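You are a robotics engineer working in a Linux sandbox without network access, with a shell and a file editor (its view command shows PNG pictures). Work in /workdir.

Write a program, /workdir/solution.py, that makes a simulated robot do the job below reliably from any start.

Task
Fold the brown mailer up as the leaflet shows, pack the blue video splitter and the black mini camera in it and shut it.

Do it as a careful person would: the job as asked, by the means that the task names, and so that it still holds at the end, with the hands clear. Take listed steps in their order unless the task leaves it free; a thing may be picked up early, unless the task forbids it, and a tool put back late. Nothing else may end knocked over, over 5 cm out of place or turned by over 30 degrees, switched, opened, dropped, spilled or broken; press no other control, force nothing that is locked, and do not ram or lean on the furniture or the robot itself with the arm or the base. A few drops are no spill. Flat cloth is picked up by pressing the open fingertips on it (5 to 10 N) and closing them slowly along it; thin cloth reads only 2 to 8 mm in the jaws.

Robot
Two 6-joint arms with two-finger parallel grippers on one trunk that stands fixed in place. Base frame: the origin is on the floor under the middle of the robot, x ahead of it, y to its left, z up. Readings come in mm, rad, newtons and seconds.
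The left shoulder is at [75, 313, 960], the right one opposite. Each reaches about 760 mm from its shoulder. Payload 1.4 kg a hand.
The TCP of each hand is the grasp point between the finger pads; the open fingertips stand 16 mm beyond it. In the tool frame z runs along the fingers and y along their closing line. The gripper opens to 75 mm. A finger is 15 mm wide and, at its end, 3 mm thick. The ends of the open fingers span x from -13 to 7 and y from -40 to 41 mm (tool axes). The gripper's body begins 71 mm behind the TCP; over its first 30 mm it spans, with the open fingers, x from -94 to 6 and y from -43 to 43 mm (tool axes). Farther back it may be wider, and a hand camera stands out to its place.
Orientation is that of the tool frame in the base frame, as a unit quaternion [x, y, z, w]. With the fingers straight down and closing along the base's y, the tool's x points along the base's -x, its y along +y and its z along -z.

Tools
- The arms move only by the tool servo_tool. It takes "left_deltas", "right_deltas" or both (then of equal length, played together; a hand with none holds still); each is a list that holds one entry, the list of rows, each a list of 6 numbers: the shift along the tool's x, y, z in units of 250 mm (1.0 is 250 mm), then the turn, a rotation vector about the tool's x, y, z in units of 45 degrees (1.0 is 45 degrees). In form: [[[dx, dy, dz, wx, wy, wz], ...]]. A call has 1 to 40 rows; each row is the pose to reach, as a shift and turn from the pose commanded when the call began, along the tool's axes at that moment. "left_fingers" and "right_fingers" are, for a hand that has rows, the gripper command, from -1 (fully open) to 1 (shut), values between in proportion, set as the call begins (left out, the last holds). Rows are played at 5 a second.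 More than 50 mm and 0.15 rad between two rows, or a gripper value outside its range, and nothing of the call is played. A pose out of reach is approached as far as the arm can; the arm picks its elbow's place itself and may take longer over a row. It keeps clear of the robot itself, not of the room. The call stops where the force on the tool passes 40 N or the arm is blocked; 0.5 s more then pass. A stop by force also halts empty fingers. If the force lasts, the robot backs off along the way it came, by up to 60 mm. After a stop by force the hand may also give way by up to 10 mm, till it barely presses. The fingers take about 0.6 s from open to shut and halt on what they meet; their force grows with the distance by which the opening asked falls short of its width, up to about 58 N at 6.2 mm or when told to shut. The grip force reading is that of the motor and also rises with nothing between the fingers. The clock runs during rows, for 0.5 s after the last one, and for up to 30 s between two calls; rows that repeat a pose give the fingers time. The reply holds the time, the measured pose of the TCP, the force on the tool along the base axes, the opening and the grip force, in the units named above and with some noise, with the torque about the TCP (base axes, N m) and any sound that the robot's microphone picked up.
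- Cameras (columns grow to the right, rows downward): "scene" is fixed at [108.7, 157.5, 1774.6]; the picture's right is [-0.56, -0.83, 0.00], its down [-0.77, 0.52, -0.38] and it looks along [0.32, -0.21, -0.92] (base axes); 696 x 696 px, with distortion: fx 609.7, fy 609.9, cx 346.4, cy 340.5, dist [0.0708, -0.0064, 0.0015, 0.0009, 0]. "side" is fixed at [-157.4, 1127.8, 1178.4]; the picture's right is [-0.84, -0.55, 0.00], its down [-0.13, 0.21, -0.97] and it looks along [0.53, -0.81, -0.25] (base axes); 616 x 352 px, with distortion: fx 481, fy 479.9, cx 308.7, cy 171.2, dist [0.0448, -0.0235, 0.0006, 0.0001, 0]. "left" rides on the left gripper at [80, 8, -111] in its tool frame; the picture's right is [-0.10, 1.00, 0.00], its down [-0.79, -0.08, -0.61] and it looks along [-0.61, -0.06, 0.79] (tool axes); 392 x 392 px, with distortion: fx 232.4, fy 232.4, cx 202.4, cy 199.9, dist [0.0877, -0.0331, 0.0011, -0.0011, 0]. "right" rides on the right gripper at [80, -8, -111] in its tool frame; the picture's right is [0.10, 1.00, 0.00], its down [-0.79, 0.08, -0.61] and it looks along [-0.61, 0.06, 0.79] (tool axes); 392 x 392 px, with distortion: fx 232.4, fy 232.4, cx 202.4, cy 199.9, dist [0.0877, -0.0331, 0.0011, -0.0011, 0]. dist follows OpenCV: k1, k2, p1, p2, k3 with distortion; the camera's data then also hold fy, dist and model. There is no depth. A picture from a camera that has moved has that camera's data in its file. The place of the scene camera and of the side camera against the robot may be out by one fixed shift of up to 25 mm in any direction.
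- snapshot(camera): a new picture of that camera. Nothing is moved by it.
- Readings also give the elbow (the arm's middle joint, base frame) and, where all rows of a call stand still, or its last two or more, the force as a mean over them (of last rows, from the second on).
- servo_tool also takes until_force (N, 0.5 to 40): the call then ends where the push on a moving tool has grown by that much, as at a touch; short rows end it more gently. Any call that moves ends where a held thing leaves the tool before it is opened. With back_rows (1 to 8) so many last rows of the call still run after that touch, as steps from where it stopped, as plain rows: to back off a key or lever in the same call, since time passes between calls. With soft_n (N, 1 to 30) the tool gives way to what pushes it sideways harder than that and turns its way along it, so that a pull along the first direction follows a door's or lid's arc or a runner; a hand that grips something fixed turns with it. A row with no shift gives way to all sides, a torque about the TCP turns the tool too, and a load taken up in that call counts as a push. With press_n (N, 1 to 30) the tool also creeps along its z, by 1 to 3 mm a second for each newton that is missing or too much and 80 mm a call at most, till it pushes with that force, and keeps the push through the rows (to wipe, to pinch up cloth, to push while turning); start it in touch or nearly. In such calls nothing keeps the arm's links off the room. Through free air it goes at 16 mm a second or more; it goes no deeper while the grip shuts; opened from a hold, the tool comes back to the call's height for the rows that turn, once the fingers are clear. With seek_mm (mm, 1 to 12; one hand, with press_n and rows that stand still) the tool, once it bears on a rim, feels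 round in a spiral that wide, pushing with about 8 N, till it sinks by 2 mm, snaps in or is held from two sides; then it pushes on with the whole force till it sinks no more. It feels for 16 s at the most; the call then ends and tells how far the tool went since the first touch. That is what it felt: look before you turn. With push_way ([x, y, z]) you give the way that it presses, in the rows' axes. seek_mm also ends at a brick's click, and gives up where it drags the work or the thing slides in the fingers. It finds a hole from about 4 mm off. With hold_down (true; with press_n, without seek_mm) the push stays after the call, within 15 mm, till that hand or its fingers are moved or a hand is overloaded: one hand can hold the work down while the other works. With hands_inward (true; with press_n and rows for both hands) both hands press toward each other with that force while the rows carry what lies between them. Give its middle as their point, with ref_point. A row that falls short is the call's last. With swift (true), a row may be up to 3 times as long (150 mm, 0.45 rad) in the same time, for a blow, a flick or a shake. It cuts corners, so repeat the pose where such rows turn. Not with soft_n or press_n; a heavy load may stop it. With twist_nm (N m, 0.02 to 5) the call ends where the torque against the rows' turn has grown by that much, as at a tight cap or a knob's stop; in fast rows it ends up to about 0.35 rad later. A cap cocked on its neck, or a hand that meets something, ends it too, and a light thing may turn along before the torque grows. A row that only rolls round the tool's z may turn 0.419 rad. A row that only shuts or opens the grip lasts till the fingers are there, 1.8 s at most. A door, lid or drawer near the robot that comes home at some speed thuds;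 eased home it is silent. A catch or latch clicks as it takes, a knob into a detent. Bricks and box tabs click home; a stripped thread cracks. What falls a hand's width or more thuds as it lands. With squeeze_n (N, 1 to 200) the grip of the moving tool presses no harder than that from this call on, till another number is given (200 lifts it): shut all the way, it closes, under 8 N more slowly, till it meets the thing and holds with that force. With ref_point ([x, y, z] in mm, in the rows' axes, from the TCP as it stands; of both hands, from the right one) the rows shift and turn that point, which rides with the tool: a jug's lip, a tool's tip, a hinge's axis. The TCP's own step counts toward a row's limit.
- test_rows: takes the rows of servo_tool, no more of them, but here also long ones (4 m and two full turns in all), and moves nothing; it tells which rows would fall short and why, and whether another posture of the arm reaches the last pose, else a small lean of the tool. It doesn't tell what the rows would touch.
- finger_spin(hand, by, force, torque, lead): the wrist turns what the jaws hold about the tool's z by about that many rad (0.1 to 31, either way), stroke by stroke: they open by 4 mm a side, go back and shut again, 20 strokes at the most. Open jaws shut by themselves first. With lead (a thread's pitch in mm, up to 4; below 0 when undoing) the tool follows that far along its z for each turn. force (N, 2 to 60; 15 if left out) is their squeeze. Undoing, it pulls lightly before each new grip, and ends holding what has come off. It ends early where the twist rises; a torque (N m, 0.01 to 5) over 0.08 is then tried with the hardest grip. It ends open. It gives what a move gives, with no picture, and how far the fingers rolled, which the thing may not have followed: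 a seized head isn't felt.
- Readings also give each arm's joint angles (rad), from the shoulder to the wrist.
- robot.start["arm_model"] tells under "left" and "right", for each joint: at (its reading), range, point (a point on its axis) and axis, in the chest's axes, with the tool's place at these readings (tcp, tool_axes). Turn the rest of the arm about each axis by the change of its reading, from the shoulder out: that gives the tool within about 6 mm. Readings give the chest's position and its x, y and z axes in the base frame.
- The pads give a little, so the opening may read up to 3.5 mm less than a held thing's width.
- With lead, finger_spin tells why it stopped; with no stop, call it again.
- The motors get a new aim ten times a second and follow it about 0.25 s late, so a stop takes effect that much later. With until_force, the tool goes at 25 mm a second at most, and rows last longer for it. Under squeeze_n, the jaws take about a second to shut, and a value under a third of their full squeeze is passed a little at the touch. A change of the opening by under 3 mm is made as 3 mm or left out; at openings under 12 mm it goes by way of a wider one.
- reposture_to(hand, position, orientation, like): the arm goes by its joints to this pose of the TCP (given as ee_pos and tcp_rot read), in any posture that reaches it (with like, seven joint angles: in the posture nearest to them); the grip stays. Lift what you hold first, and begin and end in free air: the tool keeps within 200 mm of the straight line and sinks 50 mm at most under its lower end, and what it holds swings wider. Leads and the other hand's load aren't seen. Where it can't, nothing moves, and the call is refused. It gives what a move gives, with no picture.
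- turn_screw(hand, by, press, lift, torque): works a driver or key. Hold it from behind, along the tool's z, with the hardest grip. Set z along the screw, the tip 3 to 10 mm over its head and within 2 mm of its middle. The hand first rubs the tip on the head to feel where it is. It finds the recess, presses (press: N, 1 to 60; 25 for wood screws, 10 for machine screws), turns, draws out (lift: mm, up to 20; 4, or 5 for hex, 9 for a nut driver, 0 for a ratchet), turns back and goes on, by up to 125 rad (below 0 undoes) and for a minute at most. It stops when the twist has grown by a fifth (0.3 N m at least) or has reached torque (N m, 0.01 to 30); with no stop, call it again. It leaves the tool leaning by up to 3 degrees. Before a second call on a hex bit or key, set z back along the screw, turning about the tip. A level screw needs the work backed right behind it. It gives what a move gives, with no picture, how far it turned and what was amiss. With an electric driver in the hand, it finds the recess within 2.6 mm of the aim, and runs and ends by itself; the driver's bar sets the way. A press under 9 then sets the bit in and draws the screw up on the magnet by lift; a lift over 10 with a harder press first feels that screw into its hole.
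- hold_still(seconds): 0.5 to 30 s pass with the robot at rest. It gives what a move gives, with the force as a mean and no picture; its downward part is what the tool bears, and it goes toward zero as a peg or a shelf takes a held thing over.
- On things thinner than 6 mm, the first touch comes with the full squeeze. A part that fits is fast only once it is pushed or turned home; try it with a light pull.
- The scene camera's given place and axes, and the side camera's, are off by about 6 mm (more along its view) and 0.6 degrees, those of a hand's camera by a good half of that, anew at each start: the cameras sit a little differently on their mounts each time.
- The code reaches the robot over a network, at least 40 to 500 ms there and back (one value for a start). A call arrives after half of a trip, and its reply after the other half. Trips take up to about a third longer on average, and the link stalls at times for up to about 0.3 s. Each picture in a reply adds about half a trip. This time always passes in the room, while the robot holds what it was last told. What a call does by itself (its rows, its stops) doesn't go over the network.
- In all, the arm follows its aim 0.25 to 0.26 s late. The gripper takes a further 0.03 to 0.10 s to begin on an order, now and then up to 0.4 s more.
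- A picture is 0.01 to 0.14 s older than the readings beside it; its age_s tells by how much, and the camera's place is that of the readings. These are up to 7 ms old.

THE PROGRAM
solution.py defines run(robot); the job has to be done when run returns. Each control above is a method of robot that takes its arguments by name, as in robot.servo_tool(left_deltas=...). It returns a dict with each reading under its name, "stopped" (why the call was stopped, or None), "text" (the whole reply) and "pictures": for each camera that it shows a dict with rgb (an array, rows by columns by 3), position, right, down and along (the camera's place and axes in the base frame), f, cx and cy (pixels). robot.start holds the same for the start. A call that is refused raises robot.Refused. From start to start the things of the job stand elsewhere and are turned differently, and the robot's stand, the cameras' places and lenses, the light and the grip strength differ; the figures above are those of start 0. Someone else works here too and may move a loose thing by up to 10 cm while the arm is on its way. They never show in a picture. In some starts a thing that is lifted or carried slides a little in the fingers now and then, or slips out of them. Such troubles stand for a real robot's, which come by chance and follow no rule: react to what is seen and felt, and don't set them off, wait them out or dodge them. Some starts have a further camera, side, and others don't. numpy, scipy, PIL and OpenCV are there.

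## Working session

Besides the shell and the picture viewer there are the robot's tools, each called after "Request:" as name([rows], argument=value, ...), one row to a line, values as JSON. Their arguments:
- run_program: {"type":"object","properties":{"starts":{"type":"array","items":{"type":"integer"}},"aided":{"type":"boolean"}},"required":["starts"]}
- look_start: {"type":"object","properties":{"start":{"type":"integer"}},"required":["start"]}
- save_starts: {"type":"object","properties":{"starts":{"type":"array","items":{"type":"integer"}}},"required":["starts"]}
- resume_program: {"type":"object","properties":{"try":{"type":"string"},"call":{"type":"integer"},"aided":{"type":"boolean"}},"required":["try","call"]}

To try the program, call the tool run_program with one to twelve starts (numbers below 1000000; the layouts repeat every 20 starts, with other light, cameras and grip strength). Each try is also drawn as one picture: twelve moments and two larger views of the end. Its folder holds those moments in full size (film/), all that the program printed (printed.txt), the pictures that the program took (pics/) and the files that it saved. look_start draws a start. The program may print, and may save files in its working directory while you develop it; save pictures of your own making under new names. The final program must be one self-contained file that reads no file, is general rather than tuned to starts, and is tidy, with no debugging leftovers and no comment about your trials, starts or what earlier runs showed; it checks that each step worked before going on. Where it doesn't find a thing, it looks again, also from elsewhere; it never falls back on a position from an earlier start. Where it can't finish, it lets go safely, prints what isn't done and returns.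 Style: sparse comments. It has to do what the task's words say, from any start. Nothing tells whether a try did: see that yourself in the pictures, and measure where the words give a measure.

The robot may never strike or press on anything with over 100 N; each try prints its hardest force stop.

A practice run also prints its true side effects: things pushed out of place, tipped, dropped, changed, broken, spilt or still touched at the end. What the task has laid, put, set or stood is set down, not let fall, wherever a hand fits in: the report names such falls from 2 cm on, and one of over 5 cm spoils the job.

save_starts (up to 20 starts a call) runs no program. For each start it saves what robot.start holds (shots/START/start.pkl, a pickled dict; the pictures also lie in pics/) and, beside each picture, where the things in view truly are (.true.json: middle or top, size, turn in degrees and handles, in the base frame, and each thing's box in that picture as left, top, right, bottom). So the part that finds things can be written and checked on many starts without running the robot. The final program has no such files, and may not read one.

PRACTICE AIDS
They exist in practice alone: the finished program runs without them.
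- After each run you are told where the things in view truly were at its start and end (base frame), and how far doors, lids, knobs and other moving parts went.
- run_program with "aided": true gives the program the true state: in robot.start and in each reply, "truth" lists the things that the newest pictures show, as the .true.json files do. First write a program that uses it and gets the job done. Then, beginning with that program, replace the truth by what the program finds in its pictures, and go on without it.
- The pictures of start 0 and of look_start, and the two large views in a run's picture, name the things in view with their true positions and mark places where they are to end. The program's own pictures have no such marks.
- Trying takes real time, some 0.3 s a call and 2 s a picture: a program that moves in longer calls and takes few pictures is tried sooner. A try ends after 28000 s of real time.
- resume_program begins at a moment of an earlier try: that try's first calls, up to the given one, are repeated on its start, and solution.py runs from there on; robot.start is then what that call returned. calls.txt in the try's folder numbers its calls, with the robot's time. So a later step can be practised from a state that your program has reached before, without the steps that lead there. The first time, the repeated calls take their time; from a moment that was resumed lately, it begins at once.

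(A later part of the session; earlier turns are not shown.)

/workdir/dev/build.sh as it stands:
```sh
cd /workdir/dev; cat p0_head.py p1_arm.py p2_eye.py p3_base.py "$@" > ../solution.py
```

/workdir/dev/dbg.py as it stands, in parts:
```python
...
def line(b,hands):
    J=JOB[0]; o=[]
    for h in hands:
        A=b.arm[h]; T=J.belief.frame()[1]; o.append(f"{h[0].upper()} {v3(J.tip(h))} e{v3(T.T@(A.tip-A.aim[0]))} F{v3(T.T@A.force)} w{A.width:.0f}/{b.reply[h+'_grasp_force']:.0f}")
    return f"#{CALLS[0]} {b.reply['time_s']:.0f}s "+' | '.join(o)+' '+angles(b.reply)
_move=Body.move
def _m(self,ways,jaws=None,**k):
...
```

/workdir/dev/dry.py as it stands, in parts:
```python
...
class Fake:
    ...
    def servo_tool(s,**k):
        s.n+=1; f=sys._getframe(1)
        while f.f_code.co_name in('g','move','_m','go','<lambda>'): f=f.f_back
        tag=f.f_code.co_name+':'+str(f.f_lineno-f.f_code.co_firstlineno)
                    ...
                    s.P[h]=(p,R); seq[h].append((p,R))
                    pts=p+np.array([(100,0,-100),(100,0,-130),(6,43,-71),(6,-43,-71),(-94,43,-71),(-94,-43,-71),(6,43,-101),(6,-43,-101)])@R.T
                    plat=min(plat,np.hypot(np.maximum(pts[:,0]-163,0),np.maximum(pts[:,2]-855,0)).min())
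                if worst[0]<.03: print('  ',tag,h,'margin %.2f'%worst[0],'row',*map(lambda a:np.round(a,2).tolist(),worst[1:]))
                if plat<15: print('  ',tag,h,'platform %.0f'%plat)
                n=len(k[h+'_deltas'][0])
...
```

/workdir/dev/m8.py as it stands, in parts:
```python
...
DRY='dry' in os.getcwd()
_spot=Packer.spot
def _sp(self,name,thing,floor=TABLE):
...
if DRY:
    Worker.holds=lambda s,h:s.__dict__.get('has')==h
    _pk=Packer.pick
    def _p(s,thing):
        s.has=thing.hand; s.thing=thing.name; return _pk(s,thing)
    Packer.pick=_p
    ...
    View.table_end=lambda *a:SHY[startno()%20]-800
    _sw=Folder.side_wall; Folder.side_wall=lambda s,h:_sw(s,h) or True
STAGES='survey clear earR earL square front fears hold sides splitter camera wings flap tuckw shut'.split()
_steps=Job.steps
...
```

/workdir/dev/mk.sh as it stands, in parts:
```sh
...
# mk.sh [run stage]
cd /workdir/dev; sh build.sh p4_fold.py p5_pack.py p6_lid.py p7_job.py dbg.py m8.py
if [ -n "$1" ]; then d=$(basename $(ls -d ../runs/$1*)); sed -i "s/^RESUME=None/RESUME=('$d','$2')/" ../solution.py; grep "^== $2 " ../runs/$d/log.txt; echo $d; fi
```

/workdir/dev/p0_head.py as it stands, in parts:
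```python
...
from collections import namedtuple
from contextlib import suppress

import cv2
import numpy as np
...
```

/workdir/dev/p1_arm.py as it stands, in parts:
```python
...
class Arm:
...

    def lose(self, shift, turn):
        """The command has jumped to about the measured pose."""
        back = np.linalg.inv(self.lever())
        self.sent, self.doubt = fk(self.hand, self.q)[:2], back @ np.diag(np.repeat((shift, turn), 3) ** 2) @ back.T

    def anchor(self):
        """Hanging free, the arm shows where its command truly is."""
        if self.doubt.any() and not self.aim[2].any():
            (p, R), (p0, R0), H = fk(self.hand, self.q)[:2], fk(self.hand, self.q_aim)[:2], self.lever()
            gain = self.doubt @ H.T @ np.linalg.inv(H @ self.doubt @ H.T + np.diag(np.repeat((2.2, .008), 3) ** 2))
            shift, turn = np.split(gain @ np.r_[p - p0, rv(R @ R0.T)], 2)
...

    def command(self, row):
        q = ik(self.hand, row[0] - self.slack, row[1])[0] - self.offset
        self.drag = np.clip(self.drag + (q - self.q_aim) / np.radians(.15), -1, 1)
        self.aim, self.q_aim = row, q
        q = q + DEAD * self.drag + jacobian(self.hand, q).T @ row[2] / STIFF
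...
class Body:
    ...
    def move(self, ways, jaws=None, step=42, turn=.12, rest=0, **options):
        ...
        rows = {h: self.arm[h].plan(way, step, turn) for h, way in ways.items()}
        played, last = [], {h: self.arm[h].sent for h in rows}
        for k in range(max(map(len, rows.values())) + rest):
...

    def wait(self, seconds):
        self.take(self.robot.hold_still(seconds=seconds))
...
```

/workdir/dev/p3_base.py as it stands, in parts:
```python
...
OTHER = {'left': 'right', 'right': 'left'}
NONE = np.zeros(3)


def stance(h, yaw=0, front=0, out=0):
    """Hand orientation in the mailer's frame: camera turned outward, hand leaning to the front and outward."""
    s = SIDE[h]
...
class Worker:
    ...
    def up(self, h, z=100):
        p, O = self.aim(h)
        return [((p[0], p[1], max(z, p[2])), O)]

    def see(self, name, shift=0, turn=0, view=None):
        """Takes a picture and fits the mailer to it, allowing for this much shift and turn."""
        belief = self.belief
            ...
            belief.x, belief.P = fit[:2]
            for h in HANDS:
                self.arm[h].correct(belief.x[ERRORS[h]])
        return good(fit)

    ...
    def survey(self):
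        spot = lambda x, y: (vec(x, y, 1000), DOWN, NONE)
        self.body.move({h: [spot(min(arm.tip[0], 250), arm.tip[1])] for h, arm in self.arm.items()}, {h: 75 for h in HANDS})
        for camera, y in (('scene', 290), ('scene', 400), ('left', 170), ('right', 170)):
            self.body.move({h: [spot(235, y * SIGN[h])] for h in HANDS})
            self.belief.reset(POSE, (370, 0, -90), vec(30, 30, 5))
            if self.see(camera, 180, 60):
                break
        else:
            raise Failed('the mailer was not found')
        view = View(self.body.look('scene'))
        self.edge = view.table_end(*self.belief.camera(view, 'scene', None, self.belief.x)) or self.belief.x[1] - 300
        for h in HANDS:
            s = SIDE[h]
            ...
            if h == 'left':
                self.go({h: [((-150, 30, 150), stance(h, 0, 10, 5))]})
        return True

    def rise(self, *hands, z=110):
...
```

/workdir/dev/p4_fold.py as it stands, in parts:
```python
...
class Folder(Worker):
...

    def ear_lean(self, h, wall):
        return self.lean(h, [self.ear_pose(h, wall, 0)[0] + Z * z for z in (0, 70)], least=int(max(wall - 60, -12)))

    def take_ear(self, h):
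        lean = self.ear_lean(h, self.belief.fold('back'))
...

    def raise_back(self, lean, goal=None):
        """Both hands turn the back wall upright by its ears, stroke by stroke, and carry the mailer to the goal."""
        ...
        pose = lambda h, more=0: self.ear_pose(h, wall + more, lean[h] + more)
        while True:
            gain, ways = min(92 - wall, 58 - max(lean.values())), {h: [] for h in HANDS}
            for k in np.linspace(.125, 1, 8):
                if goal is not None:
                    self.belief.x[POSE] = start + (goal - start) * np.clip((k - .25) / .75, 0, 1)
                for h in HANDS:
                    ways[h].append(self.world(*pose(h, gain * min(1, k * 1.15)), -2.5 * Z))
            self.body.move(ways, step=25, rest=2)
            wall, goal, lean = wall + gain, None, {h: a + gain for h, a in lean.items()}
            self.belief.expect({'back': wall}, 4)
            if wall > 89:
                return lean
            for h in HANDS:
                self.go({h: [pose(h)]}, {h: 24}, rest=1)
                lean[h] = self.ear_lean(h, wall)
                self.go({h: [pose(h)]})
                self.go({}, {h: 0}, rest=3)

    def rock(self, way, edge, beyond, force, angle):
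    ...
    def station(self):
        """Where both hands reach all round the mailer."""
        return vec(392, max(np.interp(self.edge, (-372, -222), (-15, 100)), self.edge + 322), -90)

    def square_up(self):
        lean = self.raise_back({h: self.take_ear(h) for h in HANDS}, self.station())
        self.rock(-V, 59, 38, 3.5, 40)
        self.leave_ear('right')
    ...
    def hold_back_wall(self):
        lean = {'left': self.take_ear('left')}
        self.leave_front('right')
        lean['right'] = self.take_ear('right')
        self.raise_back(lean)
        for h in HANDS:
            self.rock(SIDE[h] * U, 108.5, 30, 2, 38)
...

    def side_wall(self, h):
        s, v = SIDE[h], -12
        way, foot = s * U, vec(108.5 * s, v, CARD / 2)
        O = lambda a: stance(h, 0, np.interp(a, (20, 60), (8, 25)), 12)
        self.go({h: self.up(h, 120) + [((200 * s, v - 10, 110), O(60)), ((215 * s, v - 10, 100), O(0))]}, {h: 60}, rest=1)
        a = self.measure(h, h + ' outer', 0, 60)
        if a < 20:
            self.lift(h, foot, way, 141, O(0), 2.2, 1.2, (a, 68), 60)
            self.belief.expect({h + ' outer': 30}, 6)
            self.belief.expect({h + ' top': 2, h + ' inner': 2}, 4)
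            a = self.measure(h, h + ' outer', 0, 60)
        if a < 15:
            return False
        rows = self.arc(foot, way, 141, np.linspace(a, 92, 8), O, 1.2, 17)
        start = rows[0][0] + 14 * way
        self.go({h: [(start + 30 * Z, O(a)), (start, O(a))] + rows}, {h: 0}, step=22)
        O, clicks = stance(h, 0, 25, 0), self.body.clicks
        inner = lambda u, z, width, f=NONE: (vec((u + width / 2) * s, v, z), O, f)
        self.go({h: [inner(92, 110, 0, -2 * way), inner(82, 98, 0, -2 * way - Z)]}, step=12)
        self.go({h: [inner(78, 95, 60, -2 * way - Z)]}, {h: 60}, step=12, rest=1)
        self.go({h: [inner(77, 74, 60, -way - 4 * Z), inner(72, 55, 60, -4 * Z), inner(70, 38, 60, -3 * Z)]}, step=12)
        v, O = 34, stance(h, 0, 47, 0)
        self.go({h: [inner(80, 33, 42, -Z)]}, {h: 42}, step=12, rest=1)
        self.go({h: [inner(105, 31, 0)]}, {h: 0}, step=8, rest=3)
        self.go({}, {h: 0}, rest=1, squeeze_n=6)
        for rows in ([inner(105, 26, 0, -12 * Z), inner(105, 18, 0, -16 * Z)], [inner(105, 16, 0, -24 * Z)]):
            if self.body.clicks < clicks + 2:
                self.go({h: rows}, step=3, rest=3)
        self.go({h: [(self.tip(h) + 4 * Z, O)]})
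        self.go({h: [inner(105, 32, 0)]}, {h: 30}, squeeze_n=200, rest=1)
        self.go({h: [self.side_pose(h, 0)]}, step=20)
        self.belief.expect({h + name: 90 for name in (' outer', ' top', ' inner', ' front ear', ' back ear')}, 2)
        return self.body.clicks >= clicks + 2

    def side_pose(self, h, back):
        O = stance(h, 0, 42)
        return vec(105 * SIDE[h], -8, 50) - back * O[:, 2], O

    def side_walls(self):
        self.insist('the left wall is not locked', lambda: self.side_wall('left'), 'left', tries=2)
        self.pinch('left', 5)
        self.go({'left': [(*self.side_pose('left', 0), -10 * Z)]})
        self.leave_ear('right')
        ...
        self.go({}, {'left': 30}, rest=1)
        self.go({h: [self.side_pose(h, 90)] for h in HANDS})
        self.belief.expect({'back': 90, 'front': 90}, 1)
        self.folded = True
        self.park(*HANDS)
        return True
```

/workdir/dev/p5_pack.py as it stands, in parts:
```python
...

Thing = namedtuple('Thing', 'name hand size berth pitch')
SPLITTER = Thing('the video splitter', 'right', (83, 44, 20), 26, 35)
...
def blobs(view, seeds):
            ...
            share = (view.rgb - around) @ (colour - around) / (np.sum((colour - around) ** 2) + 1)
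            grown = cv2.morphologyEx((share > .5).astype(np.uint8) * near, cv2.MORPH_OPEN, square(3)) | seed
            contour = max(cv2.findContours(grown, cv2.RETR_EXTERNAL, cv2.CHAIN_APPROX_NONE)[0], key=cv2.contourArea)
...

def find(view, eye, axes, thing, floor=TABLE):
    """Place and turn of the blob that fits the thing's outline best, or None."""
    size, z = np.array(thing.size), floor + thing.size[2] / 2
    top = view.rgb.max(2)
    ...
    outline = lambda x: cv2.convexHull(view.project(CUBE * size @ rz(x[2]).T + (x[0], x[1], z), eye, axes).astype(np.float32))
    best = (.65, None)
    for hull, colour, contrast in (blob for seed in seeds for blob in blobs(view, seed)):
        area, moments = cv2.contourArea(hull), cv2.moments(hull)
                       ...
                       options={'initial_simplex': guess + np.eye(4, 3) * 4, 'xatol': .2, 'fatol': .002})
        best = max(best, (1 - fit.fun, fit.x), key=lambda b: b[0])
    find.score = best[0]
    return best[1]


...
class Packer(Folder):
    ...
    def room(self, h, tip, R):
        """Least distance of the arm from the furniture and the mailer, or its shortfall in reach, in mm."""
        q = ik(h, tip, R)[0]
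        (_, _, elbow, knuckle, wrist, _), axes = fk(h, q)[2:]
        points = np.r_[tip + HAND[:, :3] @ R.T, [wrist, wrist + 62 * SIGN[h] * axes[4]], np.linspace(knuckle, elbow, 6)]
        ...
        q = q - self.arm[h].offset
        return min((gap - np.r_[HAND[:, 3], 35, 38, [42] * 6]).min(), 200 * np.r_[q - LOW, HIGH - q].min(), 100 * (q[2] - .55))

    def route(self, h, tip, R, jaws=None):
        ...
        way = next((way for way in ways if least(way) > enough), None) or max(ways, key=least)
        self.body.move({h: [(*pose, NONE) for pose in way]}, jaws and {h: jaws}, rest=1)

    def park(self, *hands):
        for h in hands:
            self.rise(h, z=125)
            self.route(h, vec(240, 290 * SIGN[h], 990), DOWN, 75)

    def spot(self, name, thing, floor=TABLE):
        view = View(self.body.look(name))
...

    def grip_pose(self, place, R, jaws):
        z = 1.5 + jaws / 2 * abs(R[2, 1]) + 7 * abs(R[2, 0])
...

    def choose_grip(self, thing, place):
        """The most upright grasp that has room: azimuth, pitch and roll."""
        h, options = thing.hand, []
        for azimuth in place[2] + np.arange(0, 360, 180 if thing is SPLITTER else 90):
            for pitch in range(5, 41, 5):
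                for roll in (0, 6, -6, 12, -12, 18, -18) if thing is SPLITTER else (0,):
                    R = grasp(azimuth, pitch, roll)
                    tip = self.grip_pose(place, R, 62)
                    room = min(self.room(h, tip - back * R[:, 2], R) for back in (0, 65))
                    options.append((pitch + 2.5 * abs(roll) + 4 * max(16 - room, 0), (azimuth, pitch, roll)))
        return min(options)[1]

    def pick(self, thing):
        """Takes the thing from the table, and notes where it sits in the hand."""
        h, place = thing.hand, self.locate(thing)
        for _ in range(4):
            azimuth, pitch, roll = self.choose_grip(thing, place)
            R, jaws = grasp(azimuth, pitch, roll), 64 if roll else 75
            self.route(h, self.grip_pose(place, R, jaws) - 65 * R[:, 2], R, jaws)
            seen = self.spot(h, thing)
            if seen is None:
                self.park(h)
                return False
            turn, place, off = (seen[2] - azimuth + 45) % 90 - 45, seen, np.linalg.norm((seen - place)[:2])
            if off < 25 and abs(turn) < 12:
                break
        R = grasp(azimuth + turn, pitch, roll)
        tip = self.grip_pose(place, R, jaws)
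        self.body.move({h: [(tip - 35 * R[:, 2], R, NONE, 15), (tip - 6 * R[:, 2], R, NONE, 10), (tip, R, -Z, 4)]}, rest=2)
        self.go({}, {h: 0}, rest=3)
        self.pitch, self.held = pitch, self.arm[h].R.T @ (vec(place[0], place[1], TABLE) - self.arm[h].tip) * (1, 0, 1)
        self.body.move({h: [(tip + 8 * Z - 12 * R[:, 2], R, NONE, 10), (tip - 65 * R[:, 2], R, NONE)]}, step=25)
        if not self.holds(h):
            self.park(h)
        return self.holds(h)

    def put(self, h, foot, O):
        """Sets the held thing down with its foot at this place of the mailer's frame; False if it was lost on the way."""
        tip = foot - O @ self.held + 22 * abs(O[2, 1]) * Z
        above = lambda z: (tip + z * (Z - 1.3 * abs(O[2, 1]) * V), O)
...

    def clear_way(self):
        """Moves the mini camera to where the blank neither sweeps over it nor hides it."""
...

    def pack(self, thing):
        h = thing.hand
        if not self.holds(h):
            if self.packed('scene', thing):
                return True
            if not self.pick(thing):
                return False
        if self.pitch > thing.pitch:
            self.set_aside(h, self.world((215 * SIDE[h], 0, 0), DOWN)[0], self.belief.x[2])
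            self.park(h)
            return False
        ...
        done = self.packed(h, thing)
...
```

```bash
cd /workdir/dev && cp p1_arm.py p3_base.py p4_fold.py p5_pack.py p6_lid.py p7_job.py old/ && python3 - <<'E'
import re
def sub(f,a,b,n=1):
    s=open(f).read(); assert s.count(a)>=1,(f,a); 
    if n==1: assert s.count(a)==1,(f,a,s.count(a))
    open(f,'w').write(s.replace(a,b))
# ---- arms
sub('p1_arm.py','''        if self.doubt.any() and not self.aim[2].any():
            (p, R), (p0, R0), H = fk(self.hand, self.q)[:2], fk(self.hand, self.q_aim)[:2], self.lever()
''','''        if not self.aim[2].any():
            (p, R), (p0, R0), H = fk(self.hand, self.q)[:2], fk(self.hand, self.q_aim)[:2], self.lever()
            if np.linalg.norm(p - p0) > 18:
                self.doubt = self.doubt + self.spread(20, .06)
''')
sub('p1_arm.py','''    def lose(self, shift, turn):
        """The command has jumped to about the measured pose."""
        back = np.linalg.inv(self.lever())
        self.sent, self.doubt = fk(self.hand, self.q)[:2], back @ np.diag(np.repeat((shift, turn), 3) ** 2) @ back.T
''','''    def spread(self, shift, turn):
        back = np.linalg.inv(self.lever())
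        return back @ np.diag(np.repeat((shift, turn), 3) ** 2) @ back.T

    def lose(self, shift, turn, sent=None):
        """The command has jumped to about this pose, or else the measured one."""
        self.sent, self.doubt = sent or fk(self.hand, self.q)[:2], self.spread(shift, turn)
''')
sub('p1_arm.py','''    def command(self, row):
        q = ik(self.hand, row[0] - self.slack, row[1])[0] - self.offset
        self.drag = np.clip(self.drag + (q - self.q_aim) / np.radians(.15), -1, 1)
''','''    def command(self, row):
        q = ik(self.hand, row[0] - self.slack, row[1])[0] - self.offset
        self.drag = np.clip(self.drag + (q - self.q_aim) / np.radians(.15), -1, 1)
''')
s=open('p1_arm.py').read()
a=s.index('        played, last = [], {h'); b=s.index('    def wait(self')
s=s[:a]+'''        rows = {h: [self.arm[h].aim] + r + r[-1:] * (max(map(len, rows.values())) + rest - len(r)) for h, r in rows.items()}
        played = [(0, {h: self.arm[h].sent for h in rows})]
        for k in range(1, max(map(len, rows.values()))):
            last, now = played[-1][1], {h: self.arm[h].command(rows[h][k]) for h in rows}
            d = np.array([self.arm[h].delta(now[h], last[h]) for h in rows])
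            n = int(max(np.linalg.norm(d[:, :3], axis=1).max() / .19, np.linalg.norm(d[:, 3:], axis=1).max() / .18)) + 1
            played += [(k, {h: between(last[h], now[h], j / n) for h in rows}) for j in range(1, n + 1)]
        for first in range(0, len(played) - 1, 40):
            part, args = played[first:first + 41], dict(options)
            for h in rows:
                arm = self.arm[h]
                args[h + '_deltas'] = [[arm.delta(row[h], arm.sent).tolist() for _, row in part[1:]]]
                if jaws and h in jaws:
                    args[h + '_fingers'] = float(np.clip(1 - jaws[h] / 37.5, -1, 1))
                arm.sent = part[-1][1][h]
            self.take(self.robot.servo_tool(**args))
            text = self.reply['text']
            self.clicks += text.count('click')
            if self.reply['stopped']:
                self.slackened = [h for h in HANDS if h not in rows]
                for h, arm in self.arm.items():
                    arm.lose(4, .015)
                    if h in rows:
                        arm.halt()
                row = re.search(r'stopped in row (\\d+).*left the tool', text)
                if not row:
                    raise Upset
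                k = part[min(int(row[1]), len(part) - 1)][0]
                return self.move({h: r[min(k, len(r) - 1 - rest):len(r) - rest] for h, r in rows.items()},
                                 jaws, step, turn, rest, **options)
            barred = re.search(r'(\\w+) hand out of reach.*row (\\d+): the arm would meet.*short by ([\\d.]+) mm', text)
            if barred:
                return self.give_up(rows, *part[min(int(barred[2]), len(part) - 1) - 1:][:2], barred[1], float(barred[3]))
            for h in rows:
                arm = self.arm[h]
                if h + ' hand out of reach' in text:
                    arm.lose(8, .04, arm.sent if np.linalg.norm(arm.sent[0] - arm.tip) < 25 or arm.aim[2].any() else None)

    def give_up(self, rows, reached, barred, hand, short):
        """The robot ended the call between these two rows, to keep clear of itself."""
        share = np.clip(1 - short / (np.linalg.norm(barred[1][hand][0] - reached[1][hand][0]) + .1), 0, 1)
        for h, way in rows.items():
            self.arm[h].command(way[min(reached[0], barred[0] - 1)])
            self.arm[h].lose(4, .02, between(reached[1][h], barred[1][h], share))
        if any(np.linalg.norm(way[-1][0] - self.arm[h].aim[0]) > 12 for h, way in rows.items()):
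            raise Upset

'''+s[b:]
open('p1_arm.py','w').write(s)

# ---- base
sub('p3_base.py','''    """Hand orientation in the mailer's frame: camera turned outward, hand leaning to the front and outward."""''',
 '''    """Hand orientation in the mailer's frame: its camera turned from the front outward, leaning to the front and outward."""''')
sub('p3_base.py',"NONE = np.zeros(3)\n","NONE = np.zeros(3)\nPARK = {h: vec(200, 470 * SIGN[h], 1020) for h in HANDS}\n")
s=open('p3_base.py').read()
a=s.index('        spot = lambda x, y:'); b=s.index('        for h in HANDS:\n            s = SIDE[h]\n            self.body.move({h: [spot(250')
s=s[:a]+'''        spot = lambda x, y: (vec(x, y, 1000), DOWN, NONE)
        self.body.move({h: [(PARK[h], DOWN, NONE)] for h in HANDS}, {h: 75 for h in HANDS}, rest=1)
        view = View(self.body.look('scene'))
        for camera in ('scene', 'scene', 'left', 'right'):
            if camera in HANDS:
                self.body.move({h: [spot(235, 170 * SIGN[h])] for h in HANDS})
            self.belief.reset(POSE, (370, 0, -90), vec(30, 30, 5))
            if self.see(camera, 180, 60):
                break
        else:
            raise Failed('the mailer was not found')
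'''+s[b:]
open('p3_base.py','w').write(s)
sub('p3_base.py','''                self.go({h: [((-150, 30, 150), stance(h, 0, 10, 5))]})
        return True''','''                self.go({h: [((-150, 30, 150), stance(h, 0, 10, 5))]})
        self.edge = scene.table_end(*self.belief.camera(scene, 'scene', None, self.belief.x)) or self.belief.x[1] - 300
        return True''')
sub('p3_base.py',"        view = View(self.body.look('scene'))\n        for camera","        scene = View(self.body.look('scene'))\n        for camera")

# ---- fold
sub('p4_fold.py','''        p, O = self.aim(h)
        self.go({h: [(p, O)]}, {h: 35}, rest=2)
''','''        p, O = self.aim(h)
        if self.arm[h].aim[2][2] < -4:
            self.go({h: [(p, O)]})
        self.go({h: [(p, O)]}, {h: 35}, rest=2)
''')
sub('p4_fold.py','''    def ear_lean(self, h, wall):
        return self.lean(h, [self.ear_pose(h, wall, 0)[0] + Z * z for z in (0, 70)], least=int(max(wall - 60, -12)))
''','''    def ear_lean(self, h, wall, less=60):
        return self.lean(h, [self.ear_pose(h, wall, 0)[0] + Z * z for z in (0, 70)], least=int(max(wall - less, -12)))
''')
sub('p4_fold.py','''    def raise_back(self, lean, goal=None):''','''    def raise_back(self, lean, goal, most):''')
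sub('p4_fold.py','''        while True:
            gain, ways''','''        while wall < 89:
            gain, ways''')
sub('p4_fold.py','''                if goal is not None:
                    self.belief.x[POSE] = start + (goal - start) * np.clip((k - .25) / .75, 0, 1)
''','''                self.belief.x[POSE] = start + (goal - start) * np.clip((k - .25) / .75, 0, 1)
''')
sub('p4_fold.py','''            wall, goal, lean = wall + gain, None, {h: a + gain for h, a in lean.items()}
            self.belief.expect({'back': wall}, 4)
            if wall > 89:
                return lean
            for h in HANDS:
                self.go({h: [pose(h)]}, {h: 24}, rest=1)
                lean[h] = self.ear_lean(h, wall)
                self.go({h: [pose(h)]})
                self.go({}, {h: 0}, rest=3)
''','''            wall, start, lean = wall + gain, goal, {h: a + gain for h, a in lean.items()}
            self.belief.expect({'back': wall}, 4)
            for h in HANDS:
                if wall < 89 or lean[h] > most + 4:
                    self.go({h: [pose(h)]}, {h: 24}, rest=1)
                    lean[h] = self.ear_lean(h, wall, 60 if wall < 89 else wall - most)
                    self.go({h: [pose(h)]})
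                    self.pinch(h)
        return lean
''')
sub('p4_fold.py',"return vec(392, max(","return vec(400, max(")
sub('p4_fold.py',"        lean = self.raise_back({h: self.take_ear(h) for h in HANDS}, self.station())\n",
"""        if self.belief.fold('back') > 8:
            self.measure('left', 'back', 0, 70)
        lean = self.raise_back({h: self.take_ear(h) for h in HANDS}, self.station(), 25)
""")
sub('p4_fold.py',"        self.raise_back(lean)\n","        self.raise_back(lean, self.station() + (10, 0, 0), 38)\n")
s=open('p4_fold.py').read()
a=s.index('    def side_wall(self, h):'); b=s.index('    def side_pose(')
s=s[:a]+'''    def side_wall(self, h):
        s = SIDE[h]
        way, foot = s * U, vec(108.5 * s, -12, CARD / 2)
        flat = stance(h, 0, 8, 12)
        self.go({h: self.up(h, 120) + [((200 * s, -22, 110), stance(h, 0, 25, 12)), ((215 * s, -22, 100), flat)]}, {h: 60}, rest=1)
        a = self.measure(h, h + ' outer', 0, 60)
        if a < 20:
            self.lift(h, foot, way, 141, flat, 2.2, 1.2, (a, 68), 60)
            self.belief.expect({h + ' outer': 30}, 6)
            self.belief.expect({h + ' top': 2, h + ' inner': 2}, 4)
            a = self.measure(h, h + ' outer', 0, 60)
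        if a < 15:
            return False
        O = lambda a: stance(h, 0, np.interp(a, (20, 50), (30, 47)), np.interp(a, (50, 92), (12, 6)))
        rows = self.arc(foot + 44 * V, way, 141, np.linspace(a, 92, 8), O, 1.2, 17)
        start = rows[0][0] + 14 * way
        self.go({h: [(start + 50 * Z - 20 * V, O(a)), (start + 25 * Z, O(a)), (start, O(a))] + rows}, {h: 0}, step=22)
        inner = lambda u, z, width, f=NONE: (vec((u + width / 2) * s, 34, z), stance(h, 0, 47), f)
        self.go({h: [inner(92, 110, 0, -2 * way), inner(82, 98, 0, -2 * way - Z)]}, step=12)
        self.go({h: [inner(78, 95, 60, -2 * way - Z)]}, {h: 60}, step=12, rest=1)
        self.go({h: [inner(77, 74, 60, -way - 4 * Z), inner(72, 55, 60, -4 * Z), inner(70, 38, 60, -3 * Z)]}, step=12)
        self.go({h: [inner(80, 33, 42, -Z)]}, {h: 42}, step=12, rest=1)
        home = self.body.clicks + 2
        for _ in range(3):
            self.go({h: [inner(105, 31, 0)]}, {h: 0}, step=8, rest=3)
            self.go({}, {h: 0}, rest=1, squeeze_n=6)
            for rows in ([inner(105, 26, 0, -12 * Z), inner(105, 18, 0, -16 * Z)], [inner(105, 16, 0, -23 * Z)]):
                if self.body.clicks < home:
                    self.go({h: rows}, step=3, rest=3)
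            self.go({h: [(self.tip(h) + 4 * Z, stance(h, 0, 47))]})
            self.go({h: [inner(105, 32, 0)]}, {h: 30}, squeeze_n=200, rest=1)
            if self.body.clicks >= home:
                break
        else:
            raise Failed(f'lock the {h} wall')
        self.go({h: [self.side_pose(h, 0)]}, step=20)
        self.belief.expect({h + name: 90 for name in (' outer', ' top', ' inner', ' front ear', ' back ear')}, 2)
        return True

'''+s[b:]
open('p4_fold.py','w').write(s)
sub('p4_fold.py','''    def side_pose(self, h, back):
        O = stance(h, 0, 42)
        return vec(105 * SIDE[h], -8, 50) - back * O[:, 2], O
''','''    def side_pose(self, h, up=0):
        return vec(105 * SIDE[h], -8 - .3 * up, 50 + up), stance(h, 0, 42)
''')
sub('p4_fold.py',"self.side_pose(h, 90)","self.side_pose(h, 65)")
sub('p4_fold.py',"self.side_pose(h, 0)","self.side_pose(h)",0)
sub('p4_fold.py',"self.side_pose('left', 0)","self.side_pose('left')",0)
sub('p4_fold.py',"tries=2)","tries=3)",0)
sub('p6_lid.py',"self.side_pose(o, 70)","self.side_pose(o, 55)",0)
sub('p6_lid.py',"self.side_pose(o, 45)","self.side_pose(o, 35)",0)
sub('p6_lid.py',"self.side_pose(o, 0)","self.side_pose(o)",0)
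E
```

```text
(no output)
```

```bash
cd /workdir/dev && cat > sub.py <<'E'
def sub(f,a,b,n=1):
    s=open(f).read(); assert s.count(a)>=1,(f,a)
    if n==1: assert s.count(a)==1,(f,a,s.count(a))
    open(f,'w').write(s.replace(a,b))
def cut(f,a,b,new):
    s=open(f).read(); i=s.index(a); j=s.index(b,i) if b else len(s); open(f,'w').write(s[:i]+new+s[j:])
E
python3 - <<'E'
from sub import *
sub('p4_fold.py','''        if self.belief.fold('back') > 8:
            self.measure('left', 'back', 0, 70)
''','''        self.find_back()
''')
sub('p4_fold.py','''    def take_ear(self, h):''','''    def find_back(self):
        """A back wall that was let go has sunk."""
        if self.belief.fold('back') > 48:
            self.belief.expect({'back': 38}, 10)
            self.measure('left', 'back', 0, 70)

    def take_ear(self, h):''')
sub('p4_fold.py','''            self.body.move(ways, step=25, rest=2)
            wall, start, lean = wall + gain, goal, {h: a + gain for h, a in lean.items()}
            self.belief.expect({'back': wall}, 4)
''','''            wall, start, lean = wall + gain, goal, {h: a + gain for h, a in lean.items()}
            self.belief.expect({'back': wall}, 4)
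            self.body.move(ways, step=25, rest=2)
''')
sub('p4_fold.py','''        lean = {'left': self.take_ear('left')}
        self.leave_front('right')
''','''        self.find_back()
        lean = {'left': self.take_ear('left')}
        if self.arm['right'].width < 10:
            self.leave_front('right')
''')
f='p5_pack.py'
cut(f,"Thing = namedtuple","CUBE =","""Thing = namedtuple('Thing', 'name hand size berth pitch spots')
SPLITTER = Thing('the video splitter', 'right', (83, 44, 20), 26, 35, ((228, 165), (240, 185), (255, 205), (255, 240)))
CAMERA = Thing('the mini camera', 'left', (40, 40, 16), -61, 20, ((-222, 125), (-228, 150), (-245, 130), (-245, 175)))
""")
sub(f,"            grown = cv2.morphologyEx((share > .5).astype(np.uint8) * near,","""            shadow = view.warm > np.log((np.r_[colour[0], around[0]] + 8) / (np.r_[colour[2], around[2]] + 8)).max() + .12
            grown = cv2.morphologyEx(((share > .5) & ~shadow).astype(np.uint8) * near,""")
sub(f,'''def find(view, eye, axes, thing, floor=TABLE):
    """Place and turn of the blob that fits the thing's outline best, or None."""
''','''def find(view, eye, axes, thing, floor):
    """Fit, place and turn of each blob that could be the thing."""
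''')
sub(f,"    best = (.65, None)\n","")
sub(f,'''        best = max(best, (1 - fit.fun, fit.x), key=lambda b: b[0])
    find.score = best[0]
    return best[1]
''','''        yield 1 - fit.fun, fit.x
''')
sub(f,'''        q = ik(h, tip, R)[0]
        (_, _, elbow''','''        q, margin = ik(h, tip, R)
        (_, _, elbow''')
sub(f,'''        return min((gap - np.r_[HAND[:, 3], 35, 38, [42] * 6]).min(), 200 * np.r_[q - LOW, HIGH - q].min(), 100 * (q[2] - .55))''',
'''        joints = min(200 * np.r_[q - LOW, HIGH - q].min(), 100 * (q[2] - .55) + 200 * min(margin, 0))
        return min((gap - np.r_[HAND[:, 3], 35, 38, [42] * 6]).min(), joints)''')
sub(f,"jaws and {h: jaws}, rest=1)\n","jaws and {h: jaws}, rest=1)\n        self.arm[h].anchor()\n")
sub(f,"self.route(h, vec(240, 290 * SIGN[h], 990), DOWN, 75)","self.route(h, PARK[h], DOWN, 75)")
cut(f,"    def spot(self","    def grip_pose",'''    def spot(self, name, thing, boxed=False):
        """Where a new picture shows the thing, on the table or in the mailer; None if it does not."""
        view = View(self.body.look(name))
        q = self.arm[name].q if name in HANDS else None
        found = find(view, *self.belief.camera(view, name, q, self.belief.x), thing, TABLE + CARD * boxed)
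        inside = lambda place: (np.abs(self.local(vec(*place[:2], TABLE))[:2]) < (95, 55)).all()
        found = [(fit, place) for fit, place in found if (fit > .6 and inside(place) if boxed else fit > .78)]
        return max(found, key=lambda f: f[0])[1] if found else None

    def locate(self, thing):
        h = thing.hand
        self.park(*HANDS)
        place = self.spot('scene', thing)
        for u, v, z, front in ((220, 60, 270, 20), (215, -50, 220, 5), (230, -130, 200, 0), (120, -60, 270, 10)):
            if place is None:
                self.route(h, *self.world((u * SIDE[h], v, z), stance(h, 0, front))[:2], 75)
                place = self.spot(h, thing)
        if place is None:
            raise Failed('find ' + thing.name)
        return place

''')
sub(f,'''        for h in hands:
            self.rise(h, z=125)
            self.route(h, PARK[h], DOWN, 75)''','''        for h in hands:
            if np.linalg.norm(self.arm[h].tip - PARK[h]) > 30:
                self.rise(h, z=125)
                self.route(h, PARK[h], DOWN, 75)''')
cut(f,"    def choose_grip","    def put(",'''    def choose_grip(self, thing, place):
        """The squarest, most upright grasp that has room: that room, azimuth, pitch, roll and jaw width."""
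        h, best = thing.hand, (np.inf,)
        for skew, pitch, roll in product((0, 14, -14, 28, -28), range(5, 46, 5), (0, 6, -6, 12, -12, 18, -18)):
            cost, jaws = pitch + 2.5 * abs(roll) + 1.5 * abs(skew), 64 if roll and abs(skew) < 20 else 75
            if cost < best[0] and (thing is SPLITTER or not roll):
                for azimuth in place[2] + skew + np.arange(0, 360, 180 if thing is SPLITTER else 90):
                    R = grasp(azimuth, pitch, roll)
                    room = min(self.room(h, self.grip_pose(place, R, jaws) - back * R[:, 2], R) for back in (0, 65))
                    best = min(best, (cost + 4 * max(16 - room, 0), room, azimuth, pitch, roll, jaws))
        return best[1:]

    def pick(self, thing):
        """Takes the thing from the table, and notes where it sits in the hand."""
        h, place, period = thing.hand, self.locate(thing), 180 if thing is SPLITTER else 90
        for _ in range(4):
            room, azimuth, pitch, roll, jaws = self.choose_grip(thing, place)
            if room < -12:
                raise Failed('reach ' + thing.name)
            R = grasp(azimuth, pitch, roll)
            self.route(h, self.grip_pose(place, R, jaws) - 65 * R[:, 2], R, jaws)
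            seen = self.spot(h, thing)
            if seen is None:
                return False
            turn, place, off = (seen[2] - place[2] + period / 2) % period - period / 2, seen, np.linalg.norm((seen - place)[:2])
            if off < 25 and abs(turn) < 12:
                break
        R = grasp(azimuth + turn, pitch, roll)
        tip = self.grip_pose(place, R, jaws)
        self.body.move({h: [(tip - 35 * R[:, 2], R, NONE, 15), (tip - 6 * R[:, 2], R, NONE, 10), (tip, R, -Z, 4)]}, rest=2)
        self.go({}, {h: 0}, rest=3)
        self.pitch, self.held = pitch, self.arm[h].R.T @ (vec(place[0], place[1], TABLE) - self.arm[h].tip) * (1, 0, 1)
        gripped = self.holds(h) and abs(self.arm[h].width - thing.size[1]) < 7
        if not gripped:
            self.go({}, {h: 75}, rest=2)
        self.body.move({h: [(tip + 8 * Z - 12 * R[:, 2], R, NONE, 10), (tip - 65 * R[:, 2], R, NONE)]}, step=25)
        return self.holds(h)

''')
cut(f,"    def clear_way","    def pack(",'''    def clear_way(self, thing):
        """Moves a thing to where the blank neither sweeps over it nor, once folded, bars the way to it."""
        h, goal, long = thing.hand, self.station(), thing is SPLITTER
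        swept = np.concatenate([PLACE[:, :2] @ rz(a)[:2, :2].T + (x, y) for x, y, a in np.linspace(self.belief.x[POSE], goal, 6)])
        free = lambda p: min(np.linalg.norm(swept - (p + rz(p[2]) @ (d * long, 0, 0))[:2], axis=1).min() for d in (-36, 0, 36))
        spots = [vec(goal[0] + v, goal[1] - u, 25 * SIDE[h]) for u, v in thing.spots]
        spot = next((p for p in spots if free(p) > 48), max(spots, key=free))
        if not self.holds(h):
            place = self.locate(thing)
            handy = np.linalg.norm((place - spot)[:2]) < 70 and (not long or abs((place[2] + 78) % 180 - 90) < 32)
            if free(spot) < 32 or handy and free(place) > min(40, free(spot) - 8):
                return True
            if not self.pick(thing):
                return False
        self.set_aside(h, spot, goal[2])
        return False

''')
sub(f,'''            if self.packed('scene', thing):
                return True
            if not self.pick(thing):
                return False
''','''            self.park(*HANDS)
            if self.spot('scene', thing, True) is not None:
                return True
            if not self.pick(thing):
                return False
''')
sub(f,'''self.belief.x[2])
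            self.park(h)
            return False''','''self.belief.x[2])
            return False''')
sub(f,'''        done = self.packed(h, thing)
''','''        done = self.spot(h, thing, True) is not None
''')
sub('p0_head.py',"from contextlib import suppress\n","from contextlib import suppress\nfrom itertools import product\n")
sub('p7_job.py',"""                ('clear the way', self.clear_way, ['left'], 6),
""","""                ('move ' + CAMERA.name + ' clear', lambda: self.clear_way(CAMERA), ['left'], 7),
                ('move ' + SPLITTER.name + ' clear', lambda: self.clear_way(SPLITTER), ['right'], 7),
""")
sub('p7_job.py',"self.hold_back_wall, HANDS, 1)","self.hold_back_wall, HANDS, 3)")
sub('p7_job.py',"self.square_up, HANDS, 2)","self.square_up, HANDS, 3)")
# debug harness
f='dbg.py'
cut(f,"_spot=Packer.spot","if DRY:\n    Worker.holds",'''_spot=Packer.spot; _find=find; SC=[]
def find(*a):
    SC[:]=list(_find(*a)); return list(SC)
def _sp(self,name,thing,boxed=False):
    x=None if DRY else _spot(self,name,thing,boxed)
    t=[t for t in things(self.body.robot.start if DRY else REC[-1]['r']) if t['name'].endswith(thing.name[4:])]
    if DRY:
        x=self.__dict__.setdefault('staged',{}).setdefault(thing.name,vec(*t[0]['centre'][:2],t[0]['yaw']))
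        return None if boxed and abs(self.local(np.r_[x[:2],740])[0])>95 else x
    log('  SPOT',name,thing.name,'boxed'*boxed,None if x is None else v3(x),' '.join('%.2f'%s for s in sorted((c[0] for c in SC),reverse=True)[:4]),'true',[(v3(t['centre']),t['yaw'],t['tilt']) for t in t],'local',None if x is None else v3(self.local(np.r_[x[:2],740])))
    return x
Packer.spot=_sp
_cg=Packer.choose_grip
def _c(self,thing,place):
    g=_cg(self,thing,place); log('  GRIP room,az,pitch,roll,jaws',v3(g))
    if DRY: print('   grip',thing.name,v3(place),'->',v3(g))
    return g
Packer.choose_grip=_c
''')
sub(f,"        s.has=thing.hand; s.thing=thing.name; return _pk(s,thing)","        s.has=thing.hand; s.thing=thing.name; return _pk(s,thing)")
sub(f,"    _sw=Folder.side_wall; Folder.side_wall=lambda s,h:_sw(s,h) or True\n","""    _mv=Body.move
    def _mm(s,w,j=None,**k):
        _mv(s,w,j,**k); s.clicks+=any(a.aim[2][2]<-22.5 and a.aim[2][2]>-23.5 for a in s.arm.values())*2
    Body.move=_mm
""")
sub(f,"STAGES='survey clear earR","STAGES='survey clearC clearS earR")
sub('sm.sh','/None 0/','/None [0t ]/')
f='dry.py'
sub(f,"""                    pts=p+np.array([(100,0,-100),(100,0,-130),(6,43,-71),(6,-43,-71),(-94,43,-71),(-94,-43,-71),(6,43,-101),(6,-43,-101)])@R.T
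                    plat=min(plat,np.hypot(np.maximum(pts[:,0]-163,0),np.maximum(pts[:,2]-855,0)).min())
""","""                    c=p+R@(92,0,-120)
                    if 760<c[2]<880: plat=min(plat,c[0]-170)
""")
sub(f,"if plat<15:","if plat<22:")
sub(f,"in('g','move','_m','go','<lambda>')","in('g','move','_m','_mm','go','<lambda>')")
E
sh mk.sh && python3 dry.py $(seq 0 19) 2>&1 | cut -c1-150 > /tmp/dry.txt; wc -l /tmp/dry.txt; head -150 /tmp/dry.txt
```

```text
20 /tmp/dry.txt
   survey:2 left margin 0.02 row 1 [-0.75, -0.07, 1.65, 1.52, 1.57, -0.75] [205.0, 475.0, 1040.0]
   survey:2 right margin 0.02 row 2 [-0.75, -0.07, 1.65, 1.52, 1.57, -0.75] [205.0, -475.0, 1040.0]
   survey:14 left margin 0.02 row 0 [-0.6, -0.15, 1.75, 1.52, 1.57, -0.6] [210.0, 431.0, 1033.0]
   survey:14 right margin 0.02 row 0 [-0.6, -0.15, 1.75, 1.52, 1.57, -0.6] [210.0, -431.0, 1033.0]
   route:10 left margin 0.02 row 9 [-0.75, -0.07, 1.65, 1.52, 1.58, -0.75] [204.0, 476.0, 1038.0]
   route:10 right margin 0.02 row 12 [-0.75, -0.05, 1.65, 1.52, 1.57, -0.75] [206.0, -476.0, 1034.0]
Traceback (most recent call last):
  File "/workdir/dev/dry.py", line 55, in <module>
    f=Fake(i); G['run'](f); print('start',i,'time',round(f.t),'calls',f.n)
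               ~~~~~~~~^^^
  File "<string>", line 1506, in run
  File "<string>", line 1362, in work
  File "<string>", line 696, in insist
  File "<string>", line 1491, in g
  File "<string>", line 1334, in <lambda>
  File "<string>", line 1193, in clear_way
  File "<string>", line 1475, in _p
  File "<string>", line 1139, in pick
  File "<string>", line 1467, in _c
TypeError: grasp() takes from 1 to 3 positional arguments but 5 were givenTraceback (most recent call last):
  File "<stdin>", line 164, in <module>
  File "/workdir/dev/sub.py", line 6, in cut
    s=open(f).read(); i=s.index(a); j=s.index(b,i) if b else len(s); open(f,'w').write(s[:i]+new+s[j:])
                        ~~~~~~~^^^
ValueError: substring not found
```

```bash
cd /workdir/dev && python3 - <<'E'
from sub import *
sub('p3_base.py','470 * SIGN[h], 1020','470 * SIGN[h], 985')
f='m8.py'
cut(f,"_spot=Packer.spot","if DRY:\n    Worker.holds",'''_spot=Packer.spot; _find=find; SC=[]
def find(*a):
    SC[:]=list(_find(*a)); return list(SC)
def _sp(self,name,thing,boxed=False):
    x=None if DRY else _spot(self,name,thing,boxed)
    t=[t for t in things(self.body.robot.start if DRY else REC[-1]['r']) if t['name'].endswith(thing.name[4:])]
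    if DRY:
        x=self.__dict__.setdefault('staged',{}).setdefault(thing.name,vec(*t[0]['centre'][:2],t[0]['yaw']))
        return None if boxed and abs(self.local(np.r_[x[:2],740])[0])>95 else x
    log('  SPOT',name,thing.name,'boxed'*boxed,None if x is None else v3(x),' '.join('%.2f'%s for s in sorted((c[0] for c in SC),reverse=True)[:4]),'true',[(v3(t['centre']),t['yaw'],t['tilt']) for t in t],'local',None if x is None else v3(self.local(np.r_[x[:2],740])))
    return x
Packer.spot=_sp
_cg=Packer.choose_grip
def _c(self,thing,place):
    g=_cg(self,thing,place); log('  GRIP room,az,pitch,roll,jaws',v3(g))
    if DRY: print('   grip',thing.name,v3(place),'->',v3(g))
    return g
Packer.choose_grip=_c
''')
sub(f,"    _sw=Folder.side_wall; Folder.side_wall=lambda s,h:_sw(s,h) or True\n","""    _mv=Body.move
    def _mm(s,w,j=None,**k):
        _mv(s,w,j,**k); s.clicks+=any(a.aim[2][2]<-15.5 and a.aim[2][2]>-16.5 for a in s.arm.values())*0+any(a.aim[2][2]<-22.5 and a.aim[2][2]>-23.5 for a in s.arm.values())*2
        for h,a in s.arm.items():
            if JOB[0].__dict__.get('has')==h: a.width=42
    Body.move=_mm
""")
sub(f,"STAGES='survey clear earR","STAGES='survey clearC clearS earR")
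sub('sm.sh','/None 0/','/ None [0t ]/')
f='dry.py'
sub(f,"""                    pts=p+np.array([(100,0,-100),(100,0,-130),(6,43,-71),(6,-43,-71),(-94,43,-71),(-94,-43,-71),(6,43,-101),(6,-43,-101)])@R.T
                    plat=min(plat,np.hypot(np.maximum(pts[:,0]-163,0),np.maximum(pts[:,2]-855,0)).min())
""","""                    c=p+R@(92,0,-120)
                    if 760<c[2]<880: plat=min(plat,c[0]-170)
""")
sub(f,"if plat<15:","if plat<18:")
sub(f,"in('g','move','_m','go','<lambda>')","in('g','move','_m','_mm','go','<lambda>')")
E
sh mk.sh && python3 dry.py $(seq 0 19) 2>&1 | cut -c1-150 > /tmp/dry.txt; wc -l /tmp/dry.txt; head -60 /tmp/dry.txt
```

```text
182 /tmp/dry.txt
   grip the mini camera 640,245,-14 -> 25,166,25,0,75
   grip the video splitter 634,-148,117 -> 22,117,30,18,64
   rock:9 right margin 0.02 row 7 [1.02, 1.09, 0.7, 1.52, 2.46, 0.83] [386.0, 20.0, 893.0]
   side_wall:28 left platform 2
   grip the video splitter 640,-155,205 -> 19,191,30,0,75
   grip the mini camera 575,345,155 -> 17,245,10,0,75
   route:10 left margin 0.02 row 8 [0.06, 0.58, 0.96, 1.52, 0.87, -1.5] [479.0, 201.0, 1017.0]
The mailer is packed and shut.
start 0 time 506 calls 224
   grip the mini camera 642,243,-34 -> 35,146,30,0,75
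   grip the video splitter 596,-238,-26 -> 19,154,15,0,75
   route:10 right margin 0.00 row 4 [0.12, 1.3, 0.25, 1.32, 1.57, 0.01] [598.0, -235.0, 852.0]
   put:9 right margin 0.00 row 9 [0.11, 1.53, 0.24, 1.16, 1.48, -0.32] [603.0, -239.0, 739.0]
   put:12 right margin 0.00 row 0 [0.11, 1.47, 0.25, 1.16, 1.48, -0.32] [612.0, -238.0, 768.0]
   put:13 right margin 0.00 row 2 [0.11, 1.42, 0.25, 1.21, 1.48, -0.32] [609.0, -239.0, 794.0]
   route:10 right margin 0.00 row 0 [0.08, 1.23, 0.25, 1.42, 1.5, -0.3] [583.0, -256.0, 886.0]
   side_wall:28 left platform 12
   grip the video splitter 640,-232,205 -> 14,205,25,0,75
   grip the mini camera 575,268,155 -> 15,425,5,0,75
The mailer is packed and shut.
start 1 time 501 calls 224
   grip the video splitter 457,-160,-155 -> 22,-155,5,-6,64
   route:10 right margin 0.00 row 2 [0.33, 1.3, 0.25, 1.51, 1.56, -0.11] [529.0, -143.0, 851.0]
   put:9 right margin 0.00 row 9 [0.33, 1.52, 0.24, 1.31, 1.56, -0.11] [542.0, -138.0, 744.0]
   put:12 right margin 0.00 row 0 [0.33, 1.46, 0.25, 1.33, 1.56, -0.11] [547.0, -136.0, 771.0]
   put:13 right margin 0.00 row 5 [0.33, 1.3, 0.25, 1.5, 1.56, -0.11] [532.0, -141.0, 855.0]
   route:10 right margin 0.00 row 0 [0.3, 1.22, 0.25, 1.51, 1.56, -0.1] [540.0, -155.0, 889.0]
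   rock:9 right margin 0.02 row 7 [1.02, 1.09, 0.7, 1.52, 2.46, 0.83] [386.0, 20.0, 893.0]
   side_wall:28 left platform 2
   grip the video splitter 565,-128,205 -> 28,205,15,0,75
   grip the mini camera 500,337,-38 -> 29,142,5,0,75
   route:10 left margin 0.02 row 7 [0.06, 0.58, 0.96, 1.52, 0.87, -1.5] [479.0, 201.0, 1017.0]
The mailer is packed and shut.
start 2 time 475 calls 215
   side_wall:28 left platform 7
   grip the video splitter 595,-207,-154 -> 19,-168,15,0,75
   grip the mini camera 574,293,-54 -> 23,126,10,0,75
The mailer is packed and shut.
start 3 time 451 calls 206
   grip the mini camera 668,292,23 -> 34,203,35,0,75
   side_wall:28 left platform 7
   grip the video splitter 674,-166,27 -> 14,207,35,0,75
   grip the mini camera 530,307,155 -> 38,155,5,0,75
The mailer is packed and shut.
start 4 time 489 calls 222
   grip the mini camera 640,243,33 -> 27,213,30,0,75
   side_wall:28 left platform 7
   grip the video splitter 594,-208,28 -> 21,194,15,0,75
   grip the mini camera 550,290,155 -> 28,155,5,0,75
The mailer is packed and shut.
start 5 time 475 calls 215
   grip the video splitter 462,-241,16 -> 38,196,5,0,75
   route:10 right margin 0.00 row 2 [0.2, 1.3, 0.25, 1.51, 1.55, -0.24] [547.0, -206.0, 853.0]
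   put:9 right margin 0.00 row 2 [0.2, 1.38, 0.25, 1.43, 1.55, -0.24] [557.0, -204.0, 812.0]
   put:13 right margin 0.00 row 1 [0.2, 1.46, 0.24, 1.37, 1.55, -0.24] [559.0, -204.0, 775.0]
   side_wall:28 left platform 12
   grip the video splitter 565,-205,205 -> 29,205,10,0,75
   grip the mini camera 497,252,-82 -> 18,188,5,0,75
The mailer is packed and shut.
start 6 time 474 calls 215
```

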